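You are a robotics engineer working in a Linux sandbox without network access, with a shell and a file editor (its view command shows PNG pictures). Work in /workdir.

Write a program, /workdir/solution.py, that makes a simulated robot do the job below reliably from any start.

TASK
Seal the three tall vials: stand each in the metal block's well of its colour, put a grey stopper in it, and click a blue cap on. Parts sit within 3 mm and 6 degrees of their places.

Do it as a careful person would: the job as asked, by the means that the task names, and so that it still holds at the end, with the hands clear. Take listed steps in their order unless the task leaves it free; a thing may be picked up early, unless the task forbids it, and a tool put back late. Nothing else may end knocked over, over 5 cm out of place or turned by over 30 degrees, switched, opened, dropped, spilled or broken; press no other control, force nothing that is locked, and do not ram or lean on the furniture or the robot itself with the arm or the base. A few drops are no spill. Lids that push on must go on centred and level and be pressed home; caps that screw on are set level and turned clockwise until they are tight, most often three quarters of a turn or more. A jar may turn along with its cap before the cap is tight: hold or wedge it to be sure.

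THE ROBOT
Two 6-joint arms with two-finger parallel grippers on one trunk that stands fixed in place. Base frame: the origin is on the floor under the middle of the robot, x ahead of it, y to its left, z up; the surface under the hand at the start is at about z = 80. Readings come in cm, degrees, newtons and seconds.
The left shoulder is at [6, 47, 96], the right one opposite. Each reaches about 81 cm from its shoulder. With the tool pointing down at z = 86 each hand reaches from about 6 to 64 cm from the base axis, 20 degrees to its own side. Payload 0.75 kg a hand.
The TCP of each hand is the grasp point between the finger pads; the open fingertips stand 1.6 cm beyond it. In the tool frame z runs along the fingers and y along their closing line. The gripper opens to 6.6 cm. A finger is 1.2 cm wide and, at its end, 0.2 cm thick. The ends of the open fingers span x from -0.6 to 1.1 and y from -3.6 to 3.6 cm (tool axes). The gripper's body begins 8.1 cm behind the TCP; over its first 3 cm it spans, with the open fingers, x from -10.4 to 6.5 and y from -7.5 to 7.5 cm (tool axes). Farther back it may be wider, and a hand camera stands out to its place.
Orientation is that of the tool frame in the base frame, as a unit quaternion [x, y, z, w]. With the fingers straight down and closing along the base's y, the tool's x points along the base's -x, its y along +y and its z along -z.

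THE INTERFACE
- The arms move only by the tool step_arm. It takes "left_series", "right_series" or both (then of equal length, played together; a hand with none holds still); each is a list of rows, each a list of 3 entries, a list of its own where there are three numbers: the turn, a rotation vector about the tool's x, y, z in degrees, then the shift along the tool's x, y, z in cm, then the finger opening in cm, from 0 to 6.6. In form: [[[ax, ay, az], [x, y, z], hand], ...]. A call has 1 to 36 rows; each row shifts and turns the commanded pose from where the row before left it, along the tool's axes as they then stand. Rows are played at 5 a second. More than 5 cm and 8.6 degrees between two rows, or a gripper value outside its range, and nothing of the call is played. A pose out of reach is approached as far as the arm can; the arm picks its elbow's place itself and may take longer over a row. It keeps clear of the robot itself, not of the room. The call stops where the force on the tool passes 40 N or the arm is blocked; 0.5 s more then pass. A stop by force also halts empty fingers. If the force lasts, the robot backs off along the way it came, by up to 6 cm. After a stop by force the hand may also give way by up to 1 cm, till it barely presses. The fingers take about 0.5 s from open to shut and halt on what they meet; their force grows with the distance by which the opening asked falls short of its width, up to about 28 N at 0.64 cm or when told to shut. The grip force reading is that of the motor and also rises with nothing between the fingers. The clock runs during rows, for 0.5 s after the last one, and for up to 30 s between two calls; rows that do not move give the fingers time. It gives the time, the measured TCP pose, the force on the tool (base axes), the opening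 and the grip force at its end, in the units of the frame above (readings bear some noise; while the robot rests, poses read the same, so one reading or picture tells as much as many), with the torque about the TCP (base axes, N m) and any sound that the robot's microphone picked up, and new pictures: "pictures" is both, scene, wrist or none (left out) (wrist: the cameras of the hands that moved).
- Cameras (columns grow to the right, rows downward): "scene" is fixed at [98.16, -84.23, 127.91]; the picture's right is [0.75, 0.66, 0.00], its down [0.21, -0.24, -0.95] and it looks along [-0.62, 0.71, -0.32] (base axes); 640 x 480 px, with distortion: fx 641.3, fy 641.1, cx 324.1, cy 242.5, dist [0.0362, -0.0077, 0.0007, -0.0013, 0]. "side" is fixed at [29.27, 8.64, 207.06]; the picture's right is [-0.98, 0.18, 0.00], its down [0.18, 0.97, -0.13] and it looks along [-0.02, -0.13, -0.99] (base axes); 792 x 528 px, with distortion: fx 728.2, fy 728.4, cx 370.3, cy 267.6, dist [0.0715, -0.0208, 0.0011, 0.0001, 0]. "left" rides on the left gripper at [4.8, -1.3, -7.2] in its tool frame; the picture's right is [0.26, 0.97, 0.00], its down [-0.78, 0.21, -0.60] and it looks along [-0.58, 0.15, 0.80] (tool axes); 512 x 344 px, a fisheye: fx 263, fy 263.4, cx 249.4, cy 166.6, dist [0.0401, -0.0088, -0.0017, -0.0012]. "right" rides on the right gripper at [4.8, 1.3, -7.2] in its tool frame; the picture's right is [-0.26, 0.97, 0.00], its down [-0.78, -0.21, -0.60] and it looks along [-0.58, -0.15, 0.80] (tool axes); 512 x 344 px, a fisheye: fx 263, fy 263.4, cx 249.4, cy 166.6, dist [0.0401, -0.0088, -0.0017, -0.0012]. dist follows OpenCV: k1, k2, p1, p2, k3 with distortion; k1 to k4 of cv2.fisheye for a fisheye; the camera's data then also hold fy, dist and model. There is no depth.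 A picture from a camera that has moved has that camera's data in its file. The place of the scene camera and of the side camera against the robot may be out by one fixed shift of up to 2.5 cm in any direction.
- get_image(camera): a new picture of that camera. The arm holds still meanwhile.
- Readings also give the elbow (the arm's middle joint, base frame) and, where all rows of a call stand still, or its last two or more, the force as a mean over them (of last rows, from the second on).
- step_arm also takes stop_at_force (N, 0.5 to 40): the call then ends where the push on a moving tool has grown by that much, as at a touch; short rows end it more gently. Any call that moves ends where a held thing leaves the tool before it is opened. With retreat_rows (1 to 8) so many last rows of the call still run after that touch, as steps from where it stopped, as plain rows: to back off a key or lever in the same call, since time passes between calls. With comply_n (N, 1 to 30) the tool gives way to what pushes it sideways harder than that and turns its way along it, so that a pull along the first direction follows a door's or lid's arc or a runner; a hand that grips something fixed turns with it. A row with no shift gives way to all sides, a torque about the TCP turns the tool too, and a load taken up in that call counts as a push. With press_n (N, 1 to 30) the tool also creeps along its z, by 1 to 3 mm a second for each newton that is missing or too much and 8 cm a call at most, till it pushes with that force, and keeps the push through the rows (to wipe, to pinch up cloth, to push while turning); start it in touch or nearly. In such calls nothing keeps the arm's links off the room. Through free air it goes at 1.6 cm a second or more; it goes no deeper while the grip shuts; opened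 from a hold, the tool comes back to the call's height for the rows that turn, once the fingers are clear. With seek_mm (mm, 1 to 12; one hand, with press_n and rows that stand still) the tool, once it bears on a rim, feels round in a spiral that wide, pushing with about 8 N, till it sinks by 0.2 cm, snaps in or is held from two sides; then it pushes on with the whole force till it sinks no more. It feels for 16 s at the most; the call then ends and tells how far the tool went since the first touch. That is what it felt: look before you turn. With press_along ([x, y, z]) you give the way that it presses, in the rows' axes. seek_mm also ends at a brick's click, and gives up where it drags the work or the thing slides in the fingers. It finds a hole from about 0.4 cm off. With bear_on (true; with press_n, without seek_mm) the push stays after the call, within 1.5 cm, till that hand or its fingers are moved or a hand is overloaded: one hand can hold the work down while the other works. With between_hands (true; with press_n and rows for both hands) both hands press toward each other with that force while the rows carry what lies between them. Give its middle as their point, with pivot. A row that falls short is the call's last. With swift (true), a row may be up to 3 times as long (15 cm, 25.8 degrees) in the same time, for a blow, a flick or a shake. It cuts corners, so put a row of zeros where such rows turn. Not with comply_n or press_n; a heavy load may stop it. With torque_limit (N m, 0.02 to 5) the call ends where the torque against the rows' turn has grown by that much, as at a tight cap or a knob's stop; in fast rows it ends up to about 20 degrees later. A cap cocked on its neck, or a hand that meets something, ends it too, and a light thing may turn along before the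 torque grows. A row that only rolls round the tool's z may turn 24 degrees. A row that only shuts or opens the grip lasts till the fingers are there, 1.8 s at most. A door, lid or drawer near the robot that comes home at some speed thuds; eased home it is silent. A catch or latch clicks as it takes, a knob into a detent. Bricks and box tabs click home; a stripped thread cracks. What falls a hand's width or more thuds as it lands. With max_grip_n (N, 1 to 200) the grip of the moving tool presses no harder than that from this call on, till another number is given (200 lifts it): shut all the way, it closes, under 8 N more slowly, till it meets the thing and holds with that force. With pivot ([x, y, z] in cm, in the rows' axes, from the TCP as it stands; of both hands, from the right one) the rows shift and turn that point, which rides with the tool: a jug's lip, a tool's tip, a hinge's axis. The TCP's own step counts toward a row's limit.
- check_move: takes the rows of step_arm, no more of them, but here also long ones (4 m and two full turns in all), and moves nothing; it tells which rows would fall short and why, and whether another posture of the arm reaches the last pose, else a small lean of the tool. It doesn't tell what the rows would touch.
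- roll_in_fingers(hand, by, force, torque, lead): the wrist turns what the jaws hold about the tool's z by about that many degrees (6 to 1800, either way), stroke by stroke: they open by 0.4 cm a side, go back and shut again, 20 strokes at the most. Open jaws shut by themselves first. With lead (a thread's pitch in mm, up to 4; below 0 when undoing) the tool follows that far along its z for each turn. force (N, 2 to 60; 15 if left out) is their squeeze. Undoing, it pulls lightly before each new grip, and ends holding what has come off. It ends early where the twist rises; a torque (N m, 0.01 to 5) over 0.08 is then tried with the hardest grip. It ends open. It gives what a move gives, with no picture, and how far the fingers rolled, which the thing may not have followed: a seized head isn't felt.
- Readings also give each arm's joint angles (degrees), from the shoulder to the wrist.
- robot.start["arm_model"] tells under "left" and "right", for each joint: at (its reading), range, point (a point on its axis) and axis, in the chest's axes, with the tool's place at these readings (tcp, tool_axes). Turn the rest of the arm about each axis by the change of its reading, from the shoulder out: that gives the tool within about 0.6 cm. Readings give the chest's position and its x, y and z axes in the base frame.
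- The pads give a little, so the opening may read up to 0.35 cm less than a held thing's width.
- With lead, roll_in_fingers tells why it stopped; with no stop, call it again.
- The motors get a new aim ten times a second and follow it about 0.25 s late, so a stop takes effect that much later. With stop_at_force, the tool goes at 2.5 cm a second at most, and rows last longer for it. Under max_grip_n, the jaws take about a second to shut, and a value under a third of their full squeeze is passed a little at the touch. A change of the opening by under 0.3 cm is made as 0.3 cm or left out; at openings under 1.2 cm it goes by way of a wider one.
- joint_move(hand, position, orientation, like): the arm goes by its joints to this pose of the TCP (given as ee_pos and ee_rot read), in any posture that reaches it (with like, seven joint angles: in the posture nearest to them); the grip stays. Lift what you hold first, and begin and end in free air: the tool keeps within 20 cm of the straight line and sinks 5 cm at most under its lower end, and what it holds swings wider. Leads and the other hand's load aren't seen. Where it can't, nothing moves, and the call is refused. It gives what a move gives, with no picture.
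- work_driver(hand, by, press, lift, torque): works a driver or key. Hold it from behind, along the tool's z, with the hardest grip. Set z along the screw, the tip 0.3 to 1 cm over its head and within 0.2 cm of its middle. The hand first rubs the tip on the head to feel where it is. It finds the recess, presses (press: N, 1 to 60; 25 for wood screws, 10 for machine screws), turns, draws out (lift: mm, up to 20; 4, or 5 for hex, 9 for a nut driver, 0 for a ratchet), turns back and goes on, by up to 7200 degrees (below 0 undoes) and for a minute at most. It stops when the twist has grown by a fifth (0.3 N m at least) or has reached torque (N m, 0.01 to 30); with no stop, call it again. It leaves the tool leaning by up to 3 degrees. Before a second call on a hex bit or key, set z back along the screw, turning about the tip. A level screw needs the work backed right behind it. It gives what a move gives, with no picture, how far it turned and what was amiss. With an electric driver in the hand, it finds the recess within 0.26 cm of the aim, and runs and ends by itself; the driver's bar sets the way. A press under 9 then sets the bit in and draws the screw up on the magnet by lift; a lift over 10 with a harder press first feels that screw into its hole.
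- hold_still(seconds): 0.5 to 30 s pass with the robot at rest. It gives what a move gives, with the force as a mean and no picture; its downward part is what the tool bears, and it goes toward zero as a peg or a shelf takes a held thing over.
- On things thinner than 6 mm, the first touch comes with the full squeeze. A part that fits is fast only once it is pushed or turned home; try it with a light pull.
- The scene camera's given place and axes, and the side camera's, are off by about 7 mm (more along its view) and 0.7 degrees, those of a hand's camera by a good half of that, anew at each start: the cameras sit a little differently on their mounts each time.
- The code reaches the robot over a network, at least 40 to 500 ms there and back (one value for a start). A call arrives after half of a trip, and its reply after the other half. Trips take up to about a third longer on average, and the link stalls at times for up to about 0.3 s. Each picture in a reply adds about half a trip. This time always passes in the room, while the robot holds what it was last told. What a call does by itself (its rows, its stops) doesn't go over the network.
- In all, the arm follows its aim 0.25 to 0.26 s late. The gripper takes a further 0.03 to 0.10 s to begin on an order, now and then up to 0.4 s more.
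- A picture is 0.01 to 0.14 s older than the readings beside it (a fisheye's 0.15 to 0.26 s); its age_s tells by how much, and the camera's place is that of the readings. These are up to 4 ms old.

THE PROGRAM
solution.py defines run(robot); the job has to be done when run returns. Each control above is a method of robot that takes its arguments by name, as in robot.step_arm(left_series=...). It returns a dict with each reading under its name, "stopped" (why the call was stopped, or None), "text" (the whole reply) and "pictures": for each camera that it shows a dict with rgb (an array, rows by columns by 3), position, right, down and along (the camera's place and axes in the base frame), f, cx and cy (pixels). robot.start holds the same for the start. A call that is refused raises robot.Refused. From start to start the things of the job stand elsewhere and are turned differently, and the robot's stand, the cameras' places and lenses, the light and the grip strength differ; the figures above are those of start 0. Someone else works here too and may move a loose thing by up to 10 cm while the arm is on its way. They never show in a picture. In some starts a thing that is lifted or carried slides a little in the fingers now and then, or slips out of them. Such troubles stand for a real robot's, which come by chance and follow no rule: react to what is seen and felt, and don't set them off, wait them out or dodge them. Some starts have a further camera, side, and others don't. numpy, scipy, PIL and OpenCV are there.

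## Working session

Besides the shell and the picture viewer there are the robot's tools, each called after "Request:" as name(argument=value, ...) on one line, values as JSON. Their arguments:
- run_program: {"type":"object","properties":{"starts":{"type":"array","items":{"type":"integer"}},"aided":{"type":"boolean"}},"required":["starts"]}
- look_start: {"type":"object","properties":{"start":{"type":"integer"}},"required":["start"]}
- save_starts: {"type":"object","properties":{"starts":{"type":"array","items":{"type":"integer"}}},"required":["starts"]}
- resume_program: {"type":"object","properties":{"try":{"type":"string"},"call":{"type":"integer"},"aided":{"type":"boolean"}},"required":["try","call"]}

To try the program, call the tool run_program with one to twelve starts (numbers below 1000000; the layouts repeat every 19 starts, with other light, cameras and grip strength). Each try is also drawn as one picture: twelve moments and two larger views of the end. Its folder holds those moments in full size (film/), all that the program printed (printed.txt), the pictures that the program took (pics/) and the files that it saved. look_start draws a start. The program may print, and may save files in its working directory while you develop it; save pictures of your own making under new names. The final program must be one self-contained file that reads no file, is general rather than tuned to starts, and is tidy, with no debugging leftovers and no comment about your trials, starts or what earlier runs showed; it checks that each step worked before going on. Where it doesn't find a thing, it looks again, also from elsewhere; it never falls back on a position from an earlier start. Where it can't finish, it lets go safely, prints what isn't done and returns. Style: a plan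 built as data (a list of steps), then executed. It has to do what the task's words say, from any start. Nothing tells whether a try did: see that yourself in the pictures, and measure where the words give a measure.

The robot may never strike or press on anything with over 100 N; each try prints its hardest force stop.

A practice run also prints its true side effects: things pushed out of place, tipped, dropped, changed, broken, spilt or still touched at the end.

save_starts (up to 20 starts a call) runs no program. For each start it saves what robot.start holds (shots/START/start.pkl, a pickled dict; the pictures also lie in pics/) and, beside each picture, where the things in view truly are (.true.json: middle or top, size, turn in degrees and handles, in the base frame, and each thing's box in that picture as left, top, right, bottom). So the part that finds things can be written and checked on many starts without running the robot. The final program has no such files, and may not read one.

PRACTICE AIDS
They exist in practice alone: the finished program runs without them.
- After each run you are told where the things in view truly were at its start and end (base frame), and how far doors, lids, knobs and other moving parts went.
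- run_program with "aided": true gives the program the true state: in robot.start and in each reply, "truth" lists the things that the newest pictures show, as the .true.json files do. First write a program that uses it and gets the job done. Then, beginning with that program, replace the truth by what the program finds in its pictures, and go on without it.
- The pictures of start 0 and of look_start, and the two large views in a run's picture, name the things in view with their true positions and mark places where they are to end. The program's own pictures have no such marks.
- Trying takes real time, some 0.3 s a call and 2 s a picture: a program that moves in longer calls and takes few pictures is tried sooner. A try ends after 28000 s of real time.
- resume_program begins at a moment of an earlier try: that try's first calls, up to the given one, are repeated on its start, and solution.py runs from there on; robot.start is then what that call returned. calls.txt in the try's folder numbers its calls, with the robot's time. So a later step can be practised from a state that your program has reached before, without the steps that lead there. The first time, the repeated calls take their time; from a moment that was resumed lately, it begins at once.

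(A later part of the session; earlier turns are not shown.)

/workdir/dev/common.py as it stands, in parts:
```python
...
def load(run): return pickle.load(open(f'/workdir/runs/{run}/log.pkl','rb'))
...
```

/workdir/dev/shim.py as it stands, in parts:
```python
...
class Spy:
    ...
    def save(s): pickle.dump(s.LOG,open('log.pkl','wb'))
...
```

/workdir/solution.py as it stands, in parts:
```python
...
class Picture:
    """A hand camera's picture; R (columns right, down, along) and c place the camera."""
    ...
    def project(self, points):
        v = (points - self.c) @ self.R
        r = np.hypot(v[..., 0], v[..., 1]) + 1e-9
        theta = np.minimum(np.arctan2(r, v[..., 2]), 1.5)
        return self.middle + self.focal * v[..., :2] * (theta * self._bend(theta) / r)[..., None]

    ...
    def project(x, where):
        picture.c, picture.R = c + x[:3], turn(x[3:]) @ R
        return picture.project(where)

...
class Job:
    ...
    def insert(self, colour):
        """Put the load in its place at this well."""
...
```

Request:
run_program(starts=[92,93,94,95,96,97])

```text
start 92: the program ran to its end; ended at 729 s after 446 calls; force stops 0; side effects: none; picture: runs/037_start92/film.png
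truly, at the start (base frame, cm): sealing block middle [58.1, 4.8, 81.4], turned -92.0 degrees; wood headspace vial middle [40.5, 18.4, 83.7], turned -178.0 degrees; rubber stopper middle [43.7, -9.9, 80.7], turned 109.0 degrees; cork headspace vial middle [39.0, 32.0, 83.7], turned -93.0 degrees; rubber stopper middle [43.3, 10.7, 80.7], turned -15.0 degrees; resin headspace vial middle [41.4, -1.5, 83.7], turned 173.0 degrees; rubber stopper middle [57.3, -10.8, 80.7], turned 131.0 degrees; snap cap middle [56.0, -18.8, 80.7], turned -146.0 degrees; snap cap middle [38.8, 7.0, 80.7], turned -11.0 degrees; snap cap middle [38.7, -12.7, 80.7], turned 119.0 degrees; stopper holder middle [50.0, -13.0, 80.4], turned -90.0 degrees; vial holder middle [46.5, 25.0, 80.8], turned -90.0 degrees; bench cloth middle [70.8, -20.2, 80.1], its own corners [[60.5, -10.2, 80.1], [60.6, -29.9, 80.1], [80.4, -29.9, 80.1], [80.3, -10.1, 80.1]], 100% lying open
truly, at the end (base frame, cm): sealing block middle [58.1, 4.8, 81.4], turned -92.0 degrees; wood headspace vial middle [58.2, 10.3, 84.6], turned -170.0 degrees; rubber stopper middle [58.1, 4.8, 88.2], turned 101.0 degrees; cork headspace vial middle [58.1, 4.8, 84.6], turned -95.0 degrees; rubber stopper middle [58.1, 10.3, 88.2], turned 9.0 degrees; resin headspace vial middle [58.0, -0.7, 84.6], turned 167.0 degrees; rubber stopper middle [58.0, -0.6, 88.2], turned 140.0 degrees; snap cap middle [58.0, -0.7, 88.5], turned -114.0 degrees; snap cap middle [58.2, 10.3, 88.5], turned -5.0 degrees; snap cap middle [58.1, 4.8, 88.5], turned 122.0 degrees; vial holder middle [46.5, 25.0, 80.8], turned -90.0 degrees
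truly, parts that move: second drawer slides from 0 (shut) to 445 (open) mm: 0 at the start, 0 to 0 on the way, 0 at the end

start 93: the program ran to its end; ended at 747 s after 424 calls; force stops 0; side effects: none; picture: runs/037_start93/film.png
truly, at the start (base frame, cm): sealing block middle [43.3, 3.2, 81.4], turned 177.0 degrees; wood headspace vial middle [26.7, -0.8, 83.7], turned 40.0 degrees; rubber stopper middle [39.9, -22.6, 80.7], turned 59.0 degrees; cork headspace vial middle [23.5, 23.4, 83.7], turned 54.0 degrees; rubber stopper middle [26.6, -7.0, 80.7], turned -75.0 degrees; resin headspace vial middle [26.3, 11.3, 83.7], turned 142.0 degrees; rubber stopper middle [41.4, -17.6, 80.7], turned -8.0 degrees; snap cap middle [36.6, 9.8, 80.7], turned 108.0 degrees; snap cap middle [29.0, -11.8, 80.7], turned -106.0 degrees; snap cap middle [26.1, -20.6, 80.7], turned -67.0 degrees; stopper holder middle [35.0, -13.0, 80.4], turned -90.0 degrees; bench cloth middle [55.8, -20.2, 80.1], its own corners [[45.5, -10.2, 80.1], [45.6, -29.9, 80.1], [65.4, -29.9, 80.1], [65.3, -10.2, 80.1]], 100% lying open; vial holder middle [31.5, 25.0, 80.8], turned -90.0 degrees; sponge middle [69.7, -28.3, 81.6]
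truly, at the end (base frame, cm): sealing block middle [43.3, 3.2, 81.4], turned 177.0 degrees; wood headspace vial middle [48.9, 2.8, 84.6], turned 59.0 degrees; rubber stopper middle [37.8, 3.4, 88.2], turned 111.0 degrees; cork headspace vial middle [43.3, 3.2, 84.6], turned 69.0 degrees; rubber stopper middle [48.9, 2.8, 88.2], turned -42.0 degrees; resin headspace vial middle [37.8, 3.4, 84.6], turned 168.0 degrees; rubber stopper middle [43.3, 3.2, 88.2], turned -26.0 degrees; snap cap middle [43.3, 3.2, 88.5], turned 160.0 degrees; snap cap middle [48.9, 2.8, 88.5], turned -94.0 degrees; snap cap middle [37.8, 3.4, 88.5], turned -83.0 degrees; vial holder middle [31.5, 25.0, 80.8], turned -90.0 degrees
truly, parts that move: balance power key slides from 0 (shut) to 2 (open) mm: -0 at the start, -0 to -0 on the way, -0 at the end; tare key slides from 0 (shut) to 2 (open) mm: -0 at the start, -0 to -0 on the way, -0 at the end

start 94: the program ran to its end; ended at 670 s after 423 calls; force stops 0; side effects: none; picture: runs/037_start94/film.png
truly, at the start (base frame, cm): sealing block middle [41.1, 1.5, 81.4], turned 167.0 degrees; wood headspace vial middle [24.7, 33.1, 83.7], turned 105.0 degrees; rubber stopper middle [28.4, 6.1, 80.7], turned -140.0 degrees; cork headspace vial middle [24.2, 11.3, 83.7], turned -35.0 degrees; rubber stopper middle [25.5, -7.8, 80.7], turned 114.0 degrees; resin headspace vial middle [25.9, 24.2, 83.7], turned 173.0 degrees; rubber stopper middle [28.8, -22.8, 80.7], turned -49.0 degrees; snap cap middle [42.4, 16.8, 80.7], turned -14.0 degrees; snap cap middle [27.5, -14.8, 80.7], turned 100.0 degrees; snap cap middle [42.9, -11.2, 80.7], turned -103.0 degrees; stopper holder middle [35.0, -13.0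, 80.4], turned -90.0 degrees; vial holder middle [31.5, 25.0, 80.8], turned -90.0 degrees; bench cloth middle [55.8, -20.2, 80.1], its own corners [[45.5, -10.2, 80.1], [45.6, -29.9, 80.1], [65.4, -29.9, 80.1], [65.3, -10.2, 80.1]], 100% lying open; bowl of water middle [55.0, 30.0, 82.5], turned -90.0 degrees; sponge middle [69.7, -28.3, 81.6]
truly, at the end (base frame, cm): sealing block middle [41.1, 1.5, 81.4], turned 167.0 degrees; wood headspace vial middle [46.4, 0.3, 84.6], turned 90.0 degrees; rubber stopper middle [41.1, 1.4, 88.2], turned -142.0 degrees; cork headspace vial middle [41.1, 1.4, 84.6], turned -25.0 degrees; rubber stopper middle [46.4, 0.2, 88.2], turned 147.0 degrees; resin headspace vial middle [35.7, 2.6, 84.6], turned 176.0 degrees; rubber stopper middle [35.7, 2.6, 88.2], turned -68.0 degrees; snap cap middle [41.1, 1.4, 88.5], turned -17.0 degrees; snap cap middle [46.4, 0.3, 88.5], turned 130.0 degrees; snap cap middle [35.7, 2.6, 88.5], turned -117.0 degrees; vial holder middle [31.5, 25.0, 80.8], turned -90.0 degrees
truly, parts that move: balance power key slides from 0 (shut) to 2 (open) mm: -0 at the start, -0 to -0 on the way, -0 at the end; tare key slides from 0 (shut) to 2 (open) mm: -0 at the start, -0 to -0 on the way, -0 at the end

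start 95: the program ran to its end; ended at 842 s after 481 calls; force stops 0; side effects: none; picture: runs/037_start95/film.png
truly, at the start (base frame, cm): sealing block middle [43.5, -4.6, 81.4], turned -79.0 degrees; wood headspace vial middle [26.7, -12.8, 83.7], turned 30.0 degrees; rubber stopper middle [43.3, -27.0, 80.7], turned 95.0 degrees; cork headspace vial middle [23.8, 13.6, 83.7], turned 160.0 degrees; rubber stopper middle [32.6, -0.9, 80.7], turned 77.0 degrees; resin headspace vial middle [26.2, 7.8, 83.7], turned 40.0 degrees; rubber stopper middle [42.4, 13.2, 80.7], turned 31.0 degrees; snap cap middle [32.6, 6.5, 80.7], turned 54.0 degrees; snap cap middle [23.3, -24.5, 80.7], turned -64.0 degrees; snap cap middle [24.9, -2.3, 80.7], turned 113.0 degrees; stopper holder middle [35.0, -18.0, 80.4], turned -90.0 degrees; vial holder middle [31.5, 20.0, 80.8], turned -90.0 degrees; bench cloth middle [55.8, -25.2, 80.1], its own corners [[45.5, -15.2, 80.1], [45.6, -34.9, 80.1], [65.4, -34.9, 80.1], [65.3, -15.2, 80.1]], 100% lying open; bowl of water middle [55.0, 25.0, 82.5], turned -90.0 degrees
truly, at the end (base frame, cm): sealing block middle [43.5, -4.6, 81.4], turned -79.0 degrees; wood headspace vial middle [42.4, 0.8, 84.6], turned 31.0 degrees; rubber stopper middle [43.5, -4.6, 88.2], turned 135.0 degrees; cork headspace vial middle [43.5, -4.6, 84.6], turned 113.0 degrees; rubber stopper middle [42.4, 0.8, 88.2], turned 77.0 degrees; resin headspace vial middle [44.5, -10.1, 84.6], turned 46.0 degrees; snap cap middle [42.4, 0.8, 88.5], turned 51.0 degrees; snap cap middle [44.5, -10.1, 88.5], turned -42.0 degrees; snap cap middle [43.5, -4.6, 88.5], turned 114.0 degrees; vial holder middle [31.5, 20.0, 80.8], turned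 -90.0 degrees; stopper holder middle [35.0, -18.0, 80.4], turned -90.0 degrees
truly, parts that move: right glass door slides from 0 (shut) to 150 (open) mm: 0 at the start, 0 to 0 on the way, 0 at the end; balance power key slides from 0 (shut) to 2 (open) mm: -0 at the start, -0 to -0 on the way, -0 at the end; tare key slides from 0 (shut) to 2 (open) mm: -0 at the start, -0 to -0 on the way, -0 at the end
the stopper is no longer there

start 96: the program ran to its end; ended at 610 s after 422 calls; force stops 0; side effects: none; picture: runs/037_start96/film.png
truly, at the start (base frame, cm): sealing block middle [38.8, -2.2, 81.4], turned 16.0 degrees; wood headspace vial middle [34.5, 19.0, 83.7], turned -135.0 degrees; rubber stopper middle [44.4, 6.3, 80.7], turned 99.0 degrees; cork headspace vial middle [53.5, 17.5, 83.7], turned -123.0 degrees; rubber stopper middle [52.1, 11.8, 80.7], turned -36.0 degrees; resin headspace vial middle [32.0, 9.4, 83.7], turned -149.0 degrees; rubber stopper middle [35.8, -20.9, 80.7], turned -72.0 degrees; snap cap middle [52.3, -25.3, 80.7], turned -91.0 degrees; snap cap middle [51.6, -7.8, 80.7], turned 180.0 degrees; snap cap middle [51.8, -15.7, 80.7], turned -145.0 degrees; vial holder middle [41.5, 20.0, 80.8], turned -90.0 degrees; stopper holder middle [45.0, -18.0, 80.4], turned -90.0 degrees; bowl of water middle [65.0, 25.0, 82.5], turned -90.0 degrees; bench cloth middle [65.8, -25.2, 80.1], its own corners [[55.5, -15.2, 80.1], [55.6, -34.9, 80.1], [75.4, -34.9, 80.1], [75.3, -15.2, 80.1]], 100% lying open
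truly, at the end (base frame, cm): sealing block middle [38.8, -2.2, 81.4], turned 16.0 degrees; wood headspace vial middle [33.5, -3.8, 84.6], turned -112.0 degrees; rubber stopper middle [44.1, -0.7, 88.2], turned 95.0 degrees; cork headspace vial middle [38.8, -2.2, 84.6], turned -118.0 degrees; rubber stopper middle [33.5, -3.8, 88.2], turned -31.0 degrees; resin headspace vial middle [44.1, -0.8, 84.6], turned -145.0 degrees; rubber stopper middle [38.8, -2.2, 88.2], turned -70.0 degrees; snap cap middle [33.5, -3.8, 88.5], turned -68.0 degrees; snap cap middle [44.1, -0.8, 88.5], turned 160.0 degrees; snap cap middle [38.8, -2.2, 88.5], turned -136.0 degrees; vial holder middle [41.5, 20.0, 80.8], turned -90.0 degrees
truly, parts that move: balance power key slides from 0 (shut) to 2 (open) mm: -0 at the start, -0 to -0 on the way, -0 at the end; tare key slides from 0 (shut) to 2 (open) mm: -0 at the start, -0 to -0 on the way, -0 at the end

start 97: the program ran to its end; ended at 538 s after 390 calls; force stops 0; side effects: none; picture: runs/037_start97/film.png
truly, at the start (base frame, cm): sealing block middle [46.0, 19.2, 81.4], turned -97.0 degrees; wood headspace vial middle [30.2, 45.0, 83.7], turned 65.0 degrees; rubber stopper middle [47.1, -3.6, 80.7], turned 128.0 degrees; cork headspace vial middle [37.5, 18.4, 83.7], turned -61.0 degrees; rubber stopper middle [29.2, -5.5, 80.7], turned 99.0 degrees; resin headspace vial middle [43.9, 46.2, 83.7], turned -18.0 degrees; rubber stopper middle [33.4, -5.3, 80.7], turned 4.0 degrees; snap cap middle [29.3, 3.4, 80.7], turned -32.0 degrees; snap cap middle [36.7, 10.6, 80.7], turned 13.0 degrees; snap cap middle [27.6, 23.1, 80.7], turned 23.0 degrees; stopper holder middle [40.0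, -3.0, 80.4], turned -90.0 degrees; vial holder middle [36.5, 35.0, 80.8], turned -90.0 degrees; bench cloth middle [60.8, -10.2, 80.1], its own corners [[50.5, -0.2, 80.1], [50.6, -19.9, 80.1], [70.4, -19.9, 80.1], [70.3, -0.1, 80.1]], 100% lying open; bowl of water middle [60.0, 40.0, 82.5], turned -90.0 degrees
truly, at the end (base frame, cm): sealing block middle [46.0, 19.2, 81.4], turned -97.0 degrees; wood headspace vial middle [46.7, 24.6, 84.6], turned 4.0 degrees; rubber stopper middle [46.7, 24.6, 88.2], turned 127.0 degrees; cork headspace vial middle [46.0, 19.2, 84.6], turned -82.0 degrees; rubber stopper middle [46.0, 19.2, 88.2], turned 104.0 degrees; resin headspace vial middle [45.4, 13.7, 84.6], turned -57.0 degrees; rubber stopper middle [45.4, 13.7, 88.2], turned -34.0 degrees; snap cap middle [45.4, 13.7, 88.5], turned -30.0 degrees; snap cap middle [46.7, 24.6, 88.5], turned -37.0 degrees; snap cap middle [46.0, 19.2, 88.5], turned 9.0 degrees; vial holder middle [36.5, 35.0, 80.8], turned -90.0 degrees
truly, parts that move: balance power key slides from 0 (shut) to 2 (open) mm: -0 at the start, -0 to -0 on the way, -0 at the end; tare key slides from 0 (shut) to 2 (open) mm: -0 at the start, -0 to -0 on the way, -0 at the end
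```

```bash
cd /workdir/runs/037_start95 && python3 - <<'E'
import sys,glob,json,numpy as np; sys.path.insert(0,'/workdir')
from PIL import Image,ImageDraw
from solution import Picture
T={int(l.split()[0]):float(l.split()[1]) for l in open('calls.txt') if l[0].isdigit()}
top=np.array([44.5,-10.1,88.3]); out=[]
for f in sorted(glob.glob('pics/*_[lr]*.json')):
    d=json.load(open(f)); c=np.array(d['position'])
    if np.linalg.norm(c-top)<13.5 and T.get(int(f[5:8]),0)>250:
        im=Image.open(f[:-5]+'.png').convert('RGB'); d['rgb']=np.array(im); u,v=Picture(d).project(top)
        im=im.crop((int(u)-80,int(v)-100,int(u)+80,int(v)+60)).resize((300,300),Image.BICUBIC); ImageDraw.Draw(im).text((2,2),f'{f[5:-5]} {T[int(f[5:8])]:.0f}s',fill=(255,255,0)); out.append(im)
out=out[:15]; W=Image.new('RGB',(5*300,300*((len(out)+4)//5)))
for i,im in enumerate(out): W.paste(im,(i%5*300,i//5*300))
W.save('/workdir/tmp/a.png'); print(len(out))
E
```

```text
15
```

View /workdir/tmp/a.png

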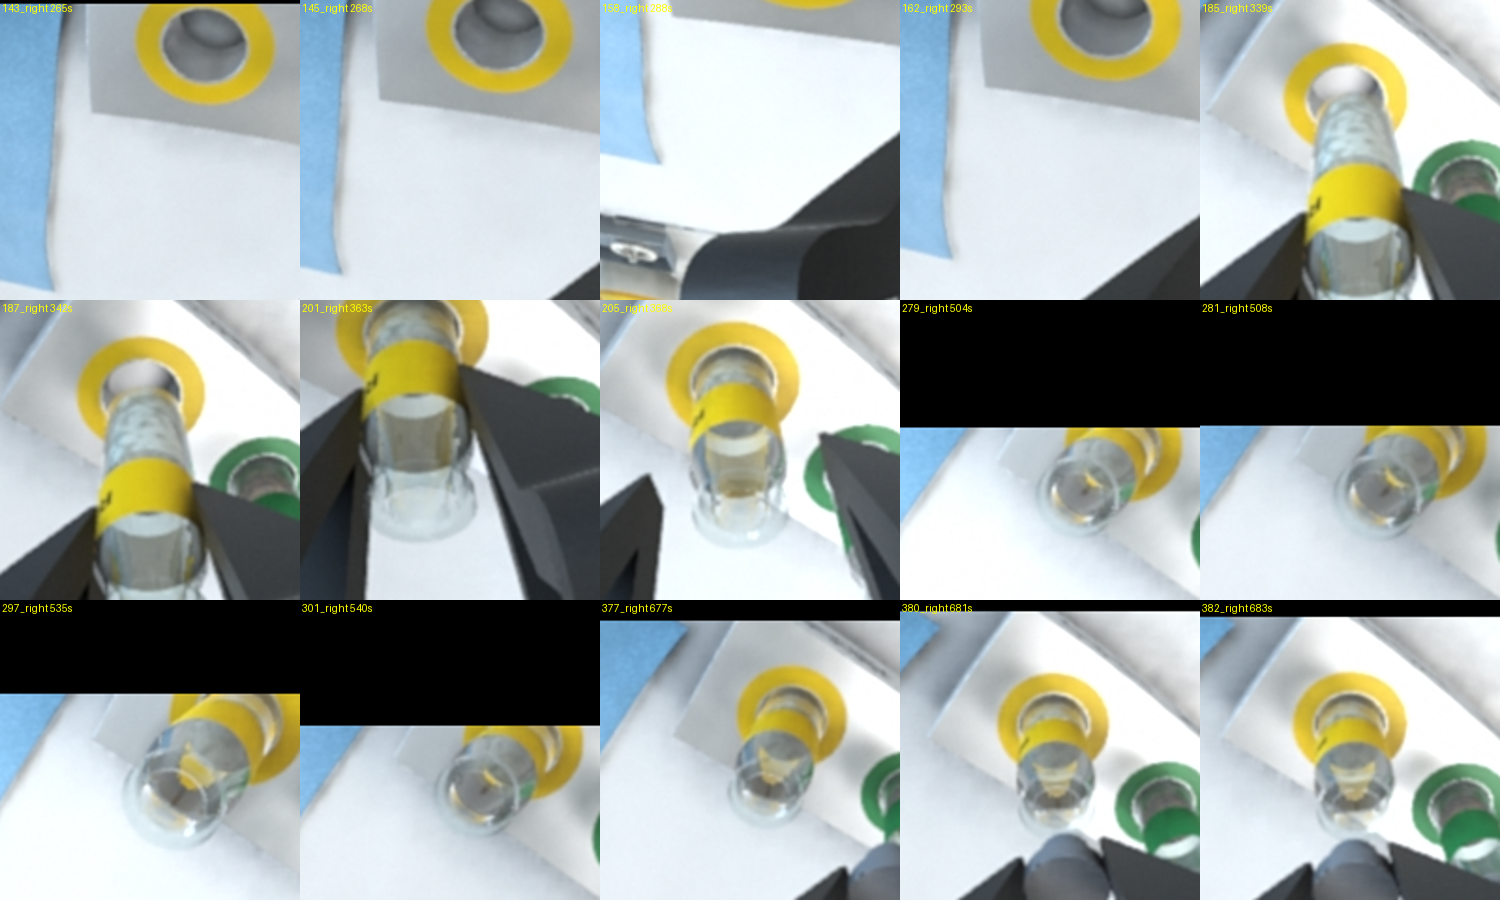

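View /workdir/runs/037_start95/film.png

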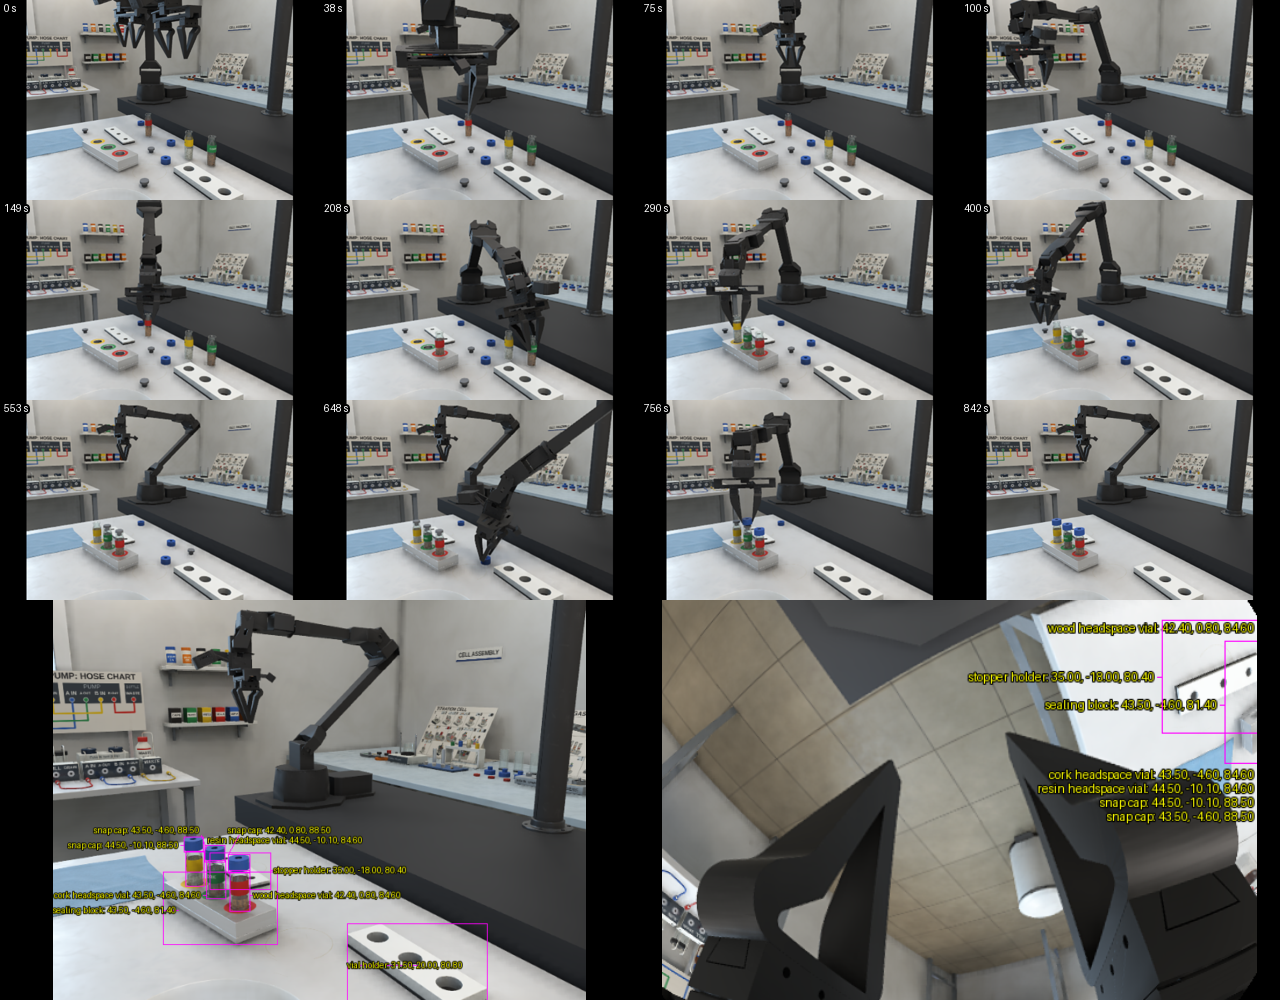

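```bash
cd /workdir/runs/037_start95 && python3 - <<'E'
import sys,glob,json,numpy as np; sys.path.insert(0,'/workdir')
from PIL import Image,ImageDraw
from solution import Picture
top=np.array([44.5,-10.1,88.3]); out=[]
for f in sorted(glob.glob('pics/*_[lr]*.json')):
    d=json.load(open(f)); c=np.array(d['position'])
    if np.linalg.norm(c-top)<13.5 and int(f[5:8])>382:
        im=Image.open(f[:-5]+'.png').convert('RGB'); d['rgb']=np.array(im); u,v=Picture(d).project(top)
        if v<25: continue
        im=im.crop((int(u)-80,int(v)-100,int(u)+80,int(v)+60)).resize((240,240),Image.BICUBIC); ImageDraw.Draw(im).text((2,2),f[5:-5],fill=(255,0,0)); out.append(im)
out=out[:2]+out[-4:]; W=Image.new('RGB',(6*240,240))
for i,im in enumerate(out): W.paste(im,(i*240,0))
W.save('/workdir/tmp/a.png')
E
cd /workdir; md5sum solution.py runs/03[567]_*/solution.py | cut -c1-32 | sort | uniq -c; cat runs/03[567]_*/printed.txt | sort | uniq -c
```

```text
     20 affbe644ebce157635034c049aeeeba3
      4 the cap is no longer there
      2 the stopper is no longer there
      1 the stopper isn't seen to sit in its place
```

View /workdir/tmp/a.png

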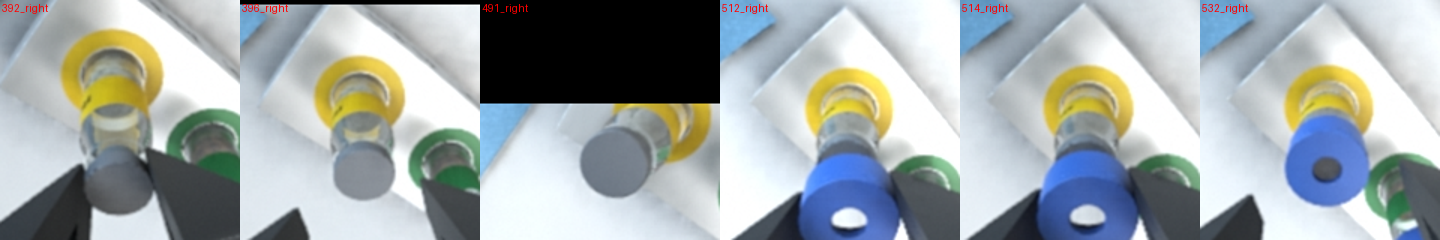

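```bash
cd /workdir && python3 - <<'E'
import glob,pickle,numpy as np,gc
worst={}
for f in sorted(glob.glob('runs/03[34]_*/log.pkl')):
    L=pickle.load(open(f,'rb')); T=[r['truth'] for _,_,r in L if r.get('truth')]; del L; gc.collect()
    b=[t for x in T for t in x if 'block' in t['name']][-1]; u=np.array([np.cos(np.radians(b['yaw'])),np.sin(np.radians(b['yaw']))])
    W=[np.array(b['centre'][:2])+u*5.6*i for i in (-1,0,1)]
    for t in T[-1]:
        k=t['name'].split()[-1]
        if k in('vial','stopper','cap') and t['centre'][2]>84:
            d=min(np.linalg.norm(t['centre'][:2]-w) for w in W); w=worst.setdefault(k,[0,0,0]); w[0]=max(w[0],round(float(d),2)); w[1]=max(w[1],t.get('tilt',0)); w[2]+=1
print('worst offset cm, tilt deg, n',worst)
E
cd runs/036_start90 && python3 - <<'E'
import sys,glob,json,numpy as np; sys.path.insert(0,'/workdir')
from PIL import Image,ImageDraw
from solution import Picture
out=[]
for f in sorted(glob.glob('pics/*_[lr]*.json')):
    d=json.load(open(f)); c=np.array(d['position'])
    if not 215<int(f[5:8])<420: continue
    im=Image.open(f[:-5]+'.png').convert('RGB'); d['rgb']=np.array(im); P=Picture(d)
    tops=[np.array([x,y,88.5]) for x,y in ((50,4.4),(48.8,-.9),(47.7,-6.3))]
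    top=min(tops,key=lambda t:np.linalg.norm(P.project(t)-[256,120]))
    if np.linalg.norm(c-top)<12.5 and np.linalg.norm(P.project(top)-[256,120])<90:
        u,v=P.project(top); im=im.crop((int(u)-80,int(v)-90,int(u)+80,int(v)+70)).resize((190,190),Image.BICUBIC); ImageDraw.Draw(im).text((2,2),f[5:-5],fill=(255,0,0)); out.append(im)
out=out[:16]; W=Image.new('RGB',(8*190,380))
for i,im in enumerate(out): W.paste(im,(i%8*190,i//8*190))
W.save('/workdir/tmp/a.png')
E
```

```text
worst offset cm, tilt deg, n {'vial': [0.21, 0, 42], 'stopper': [0.21, 0, 42], 'cap': [0.21, 0, 42]}
```

View /workdir/tmp/a.png

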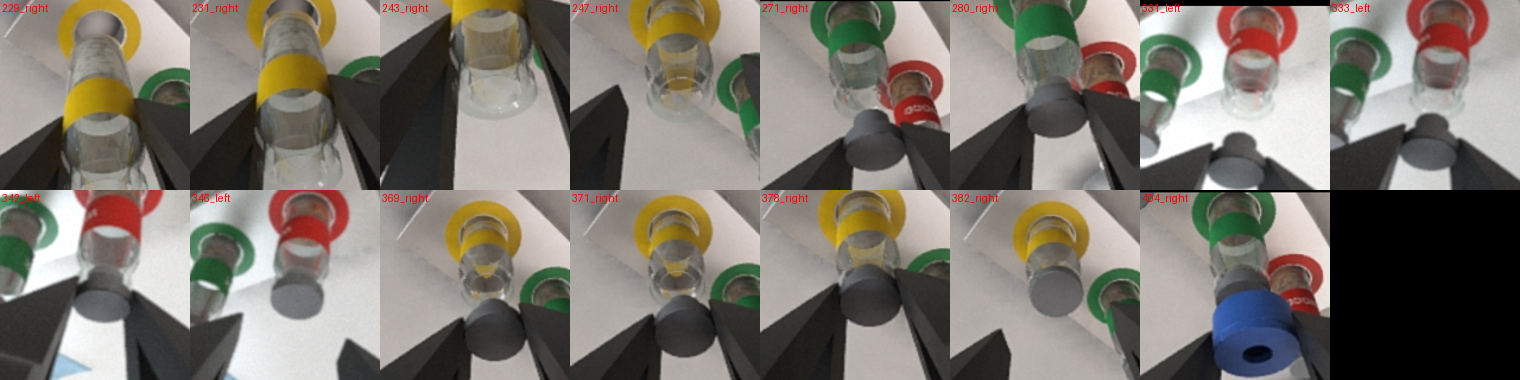

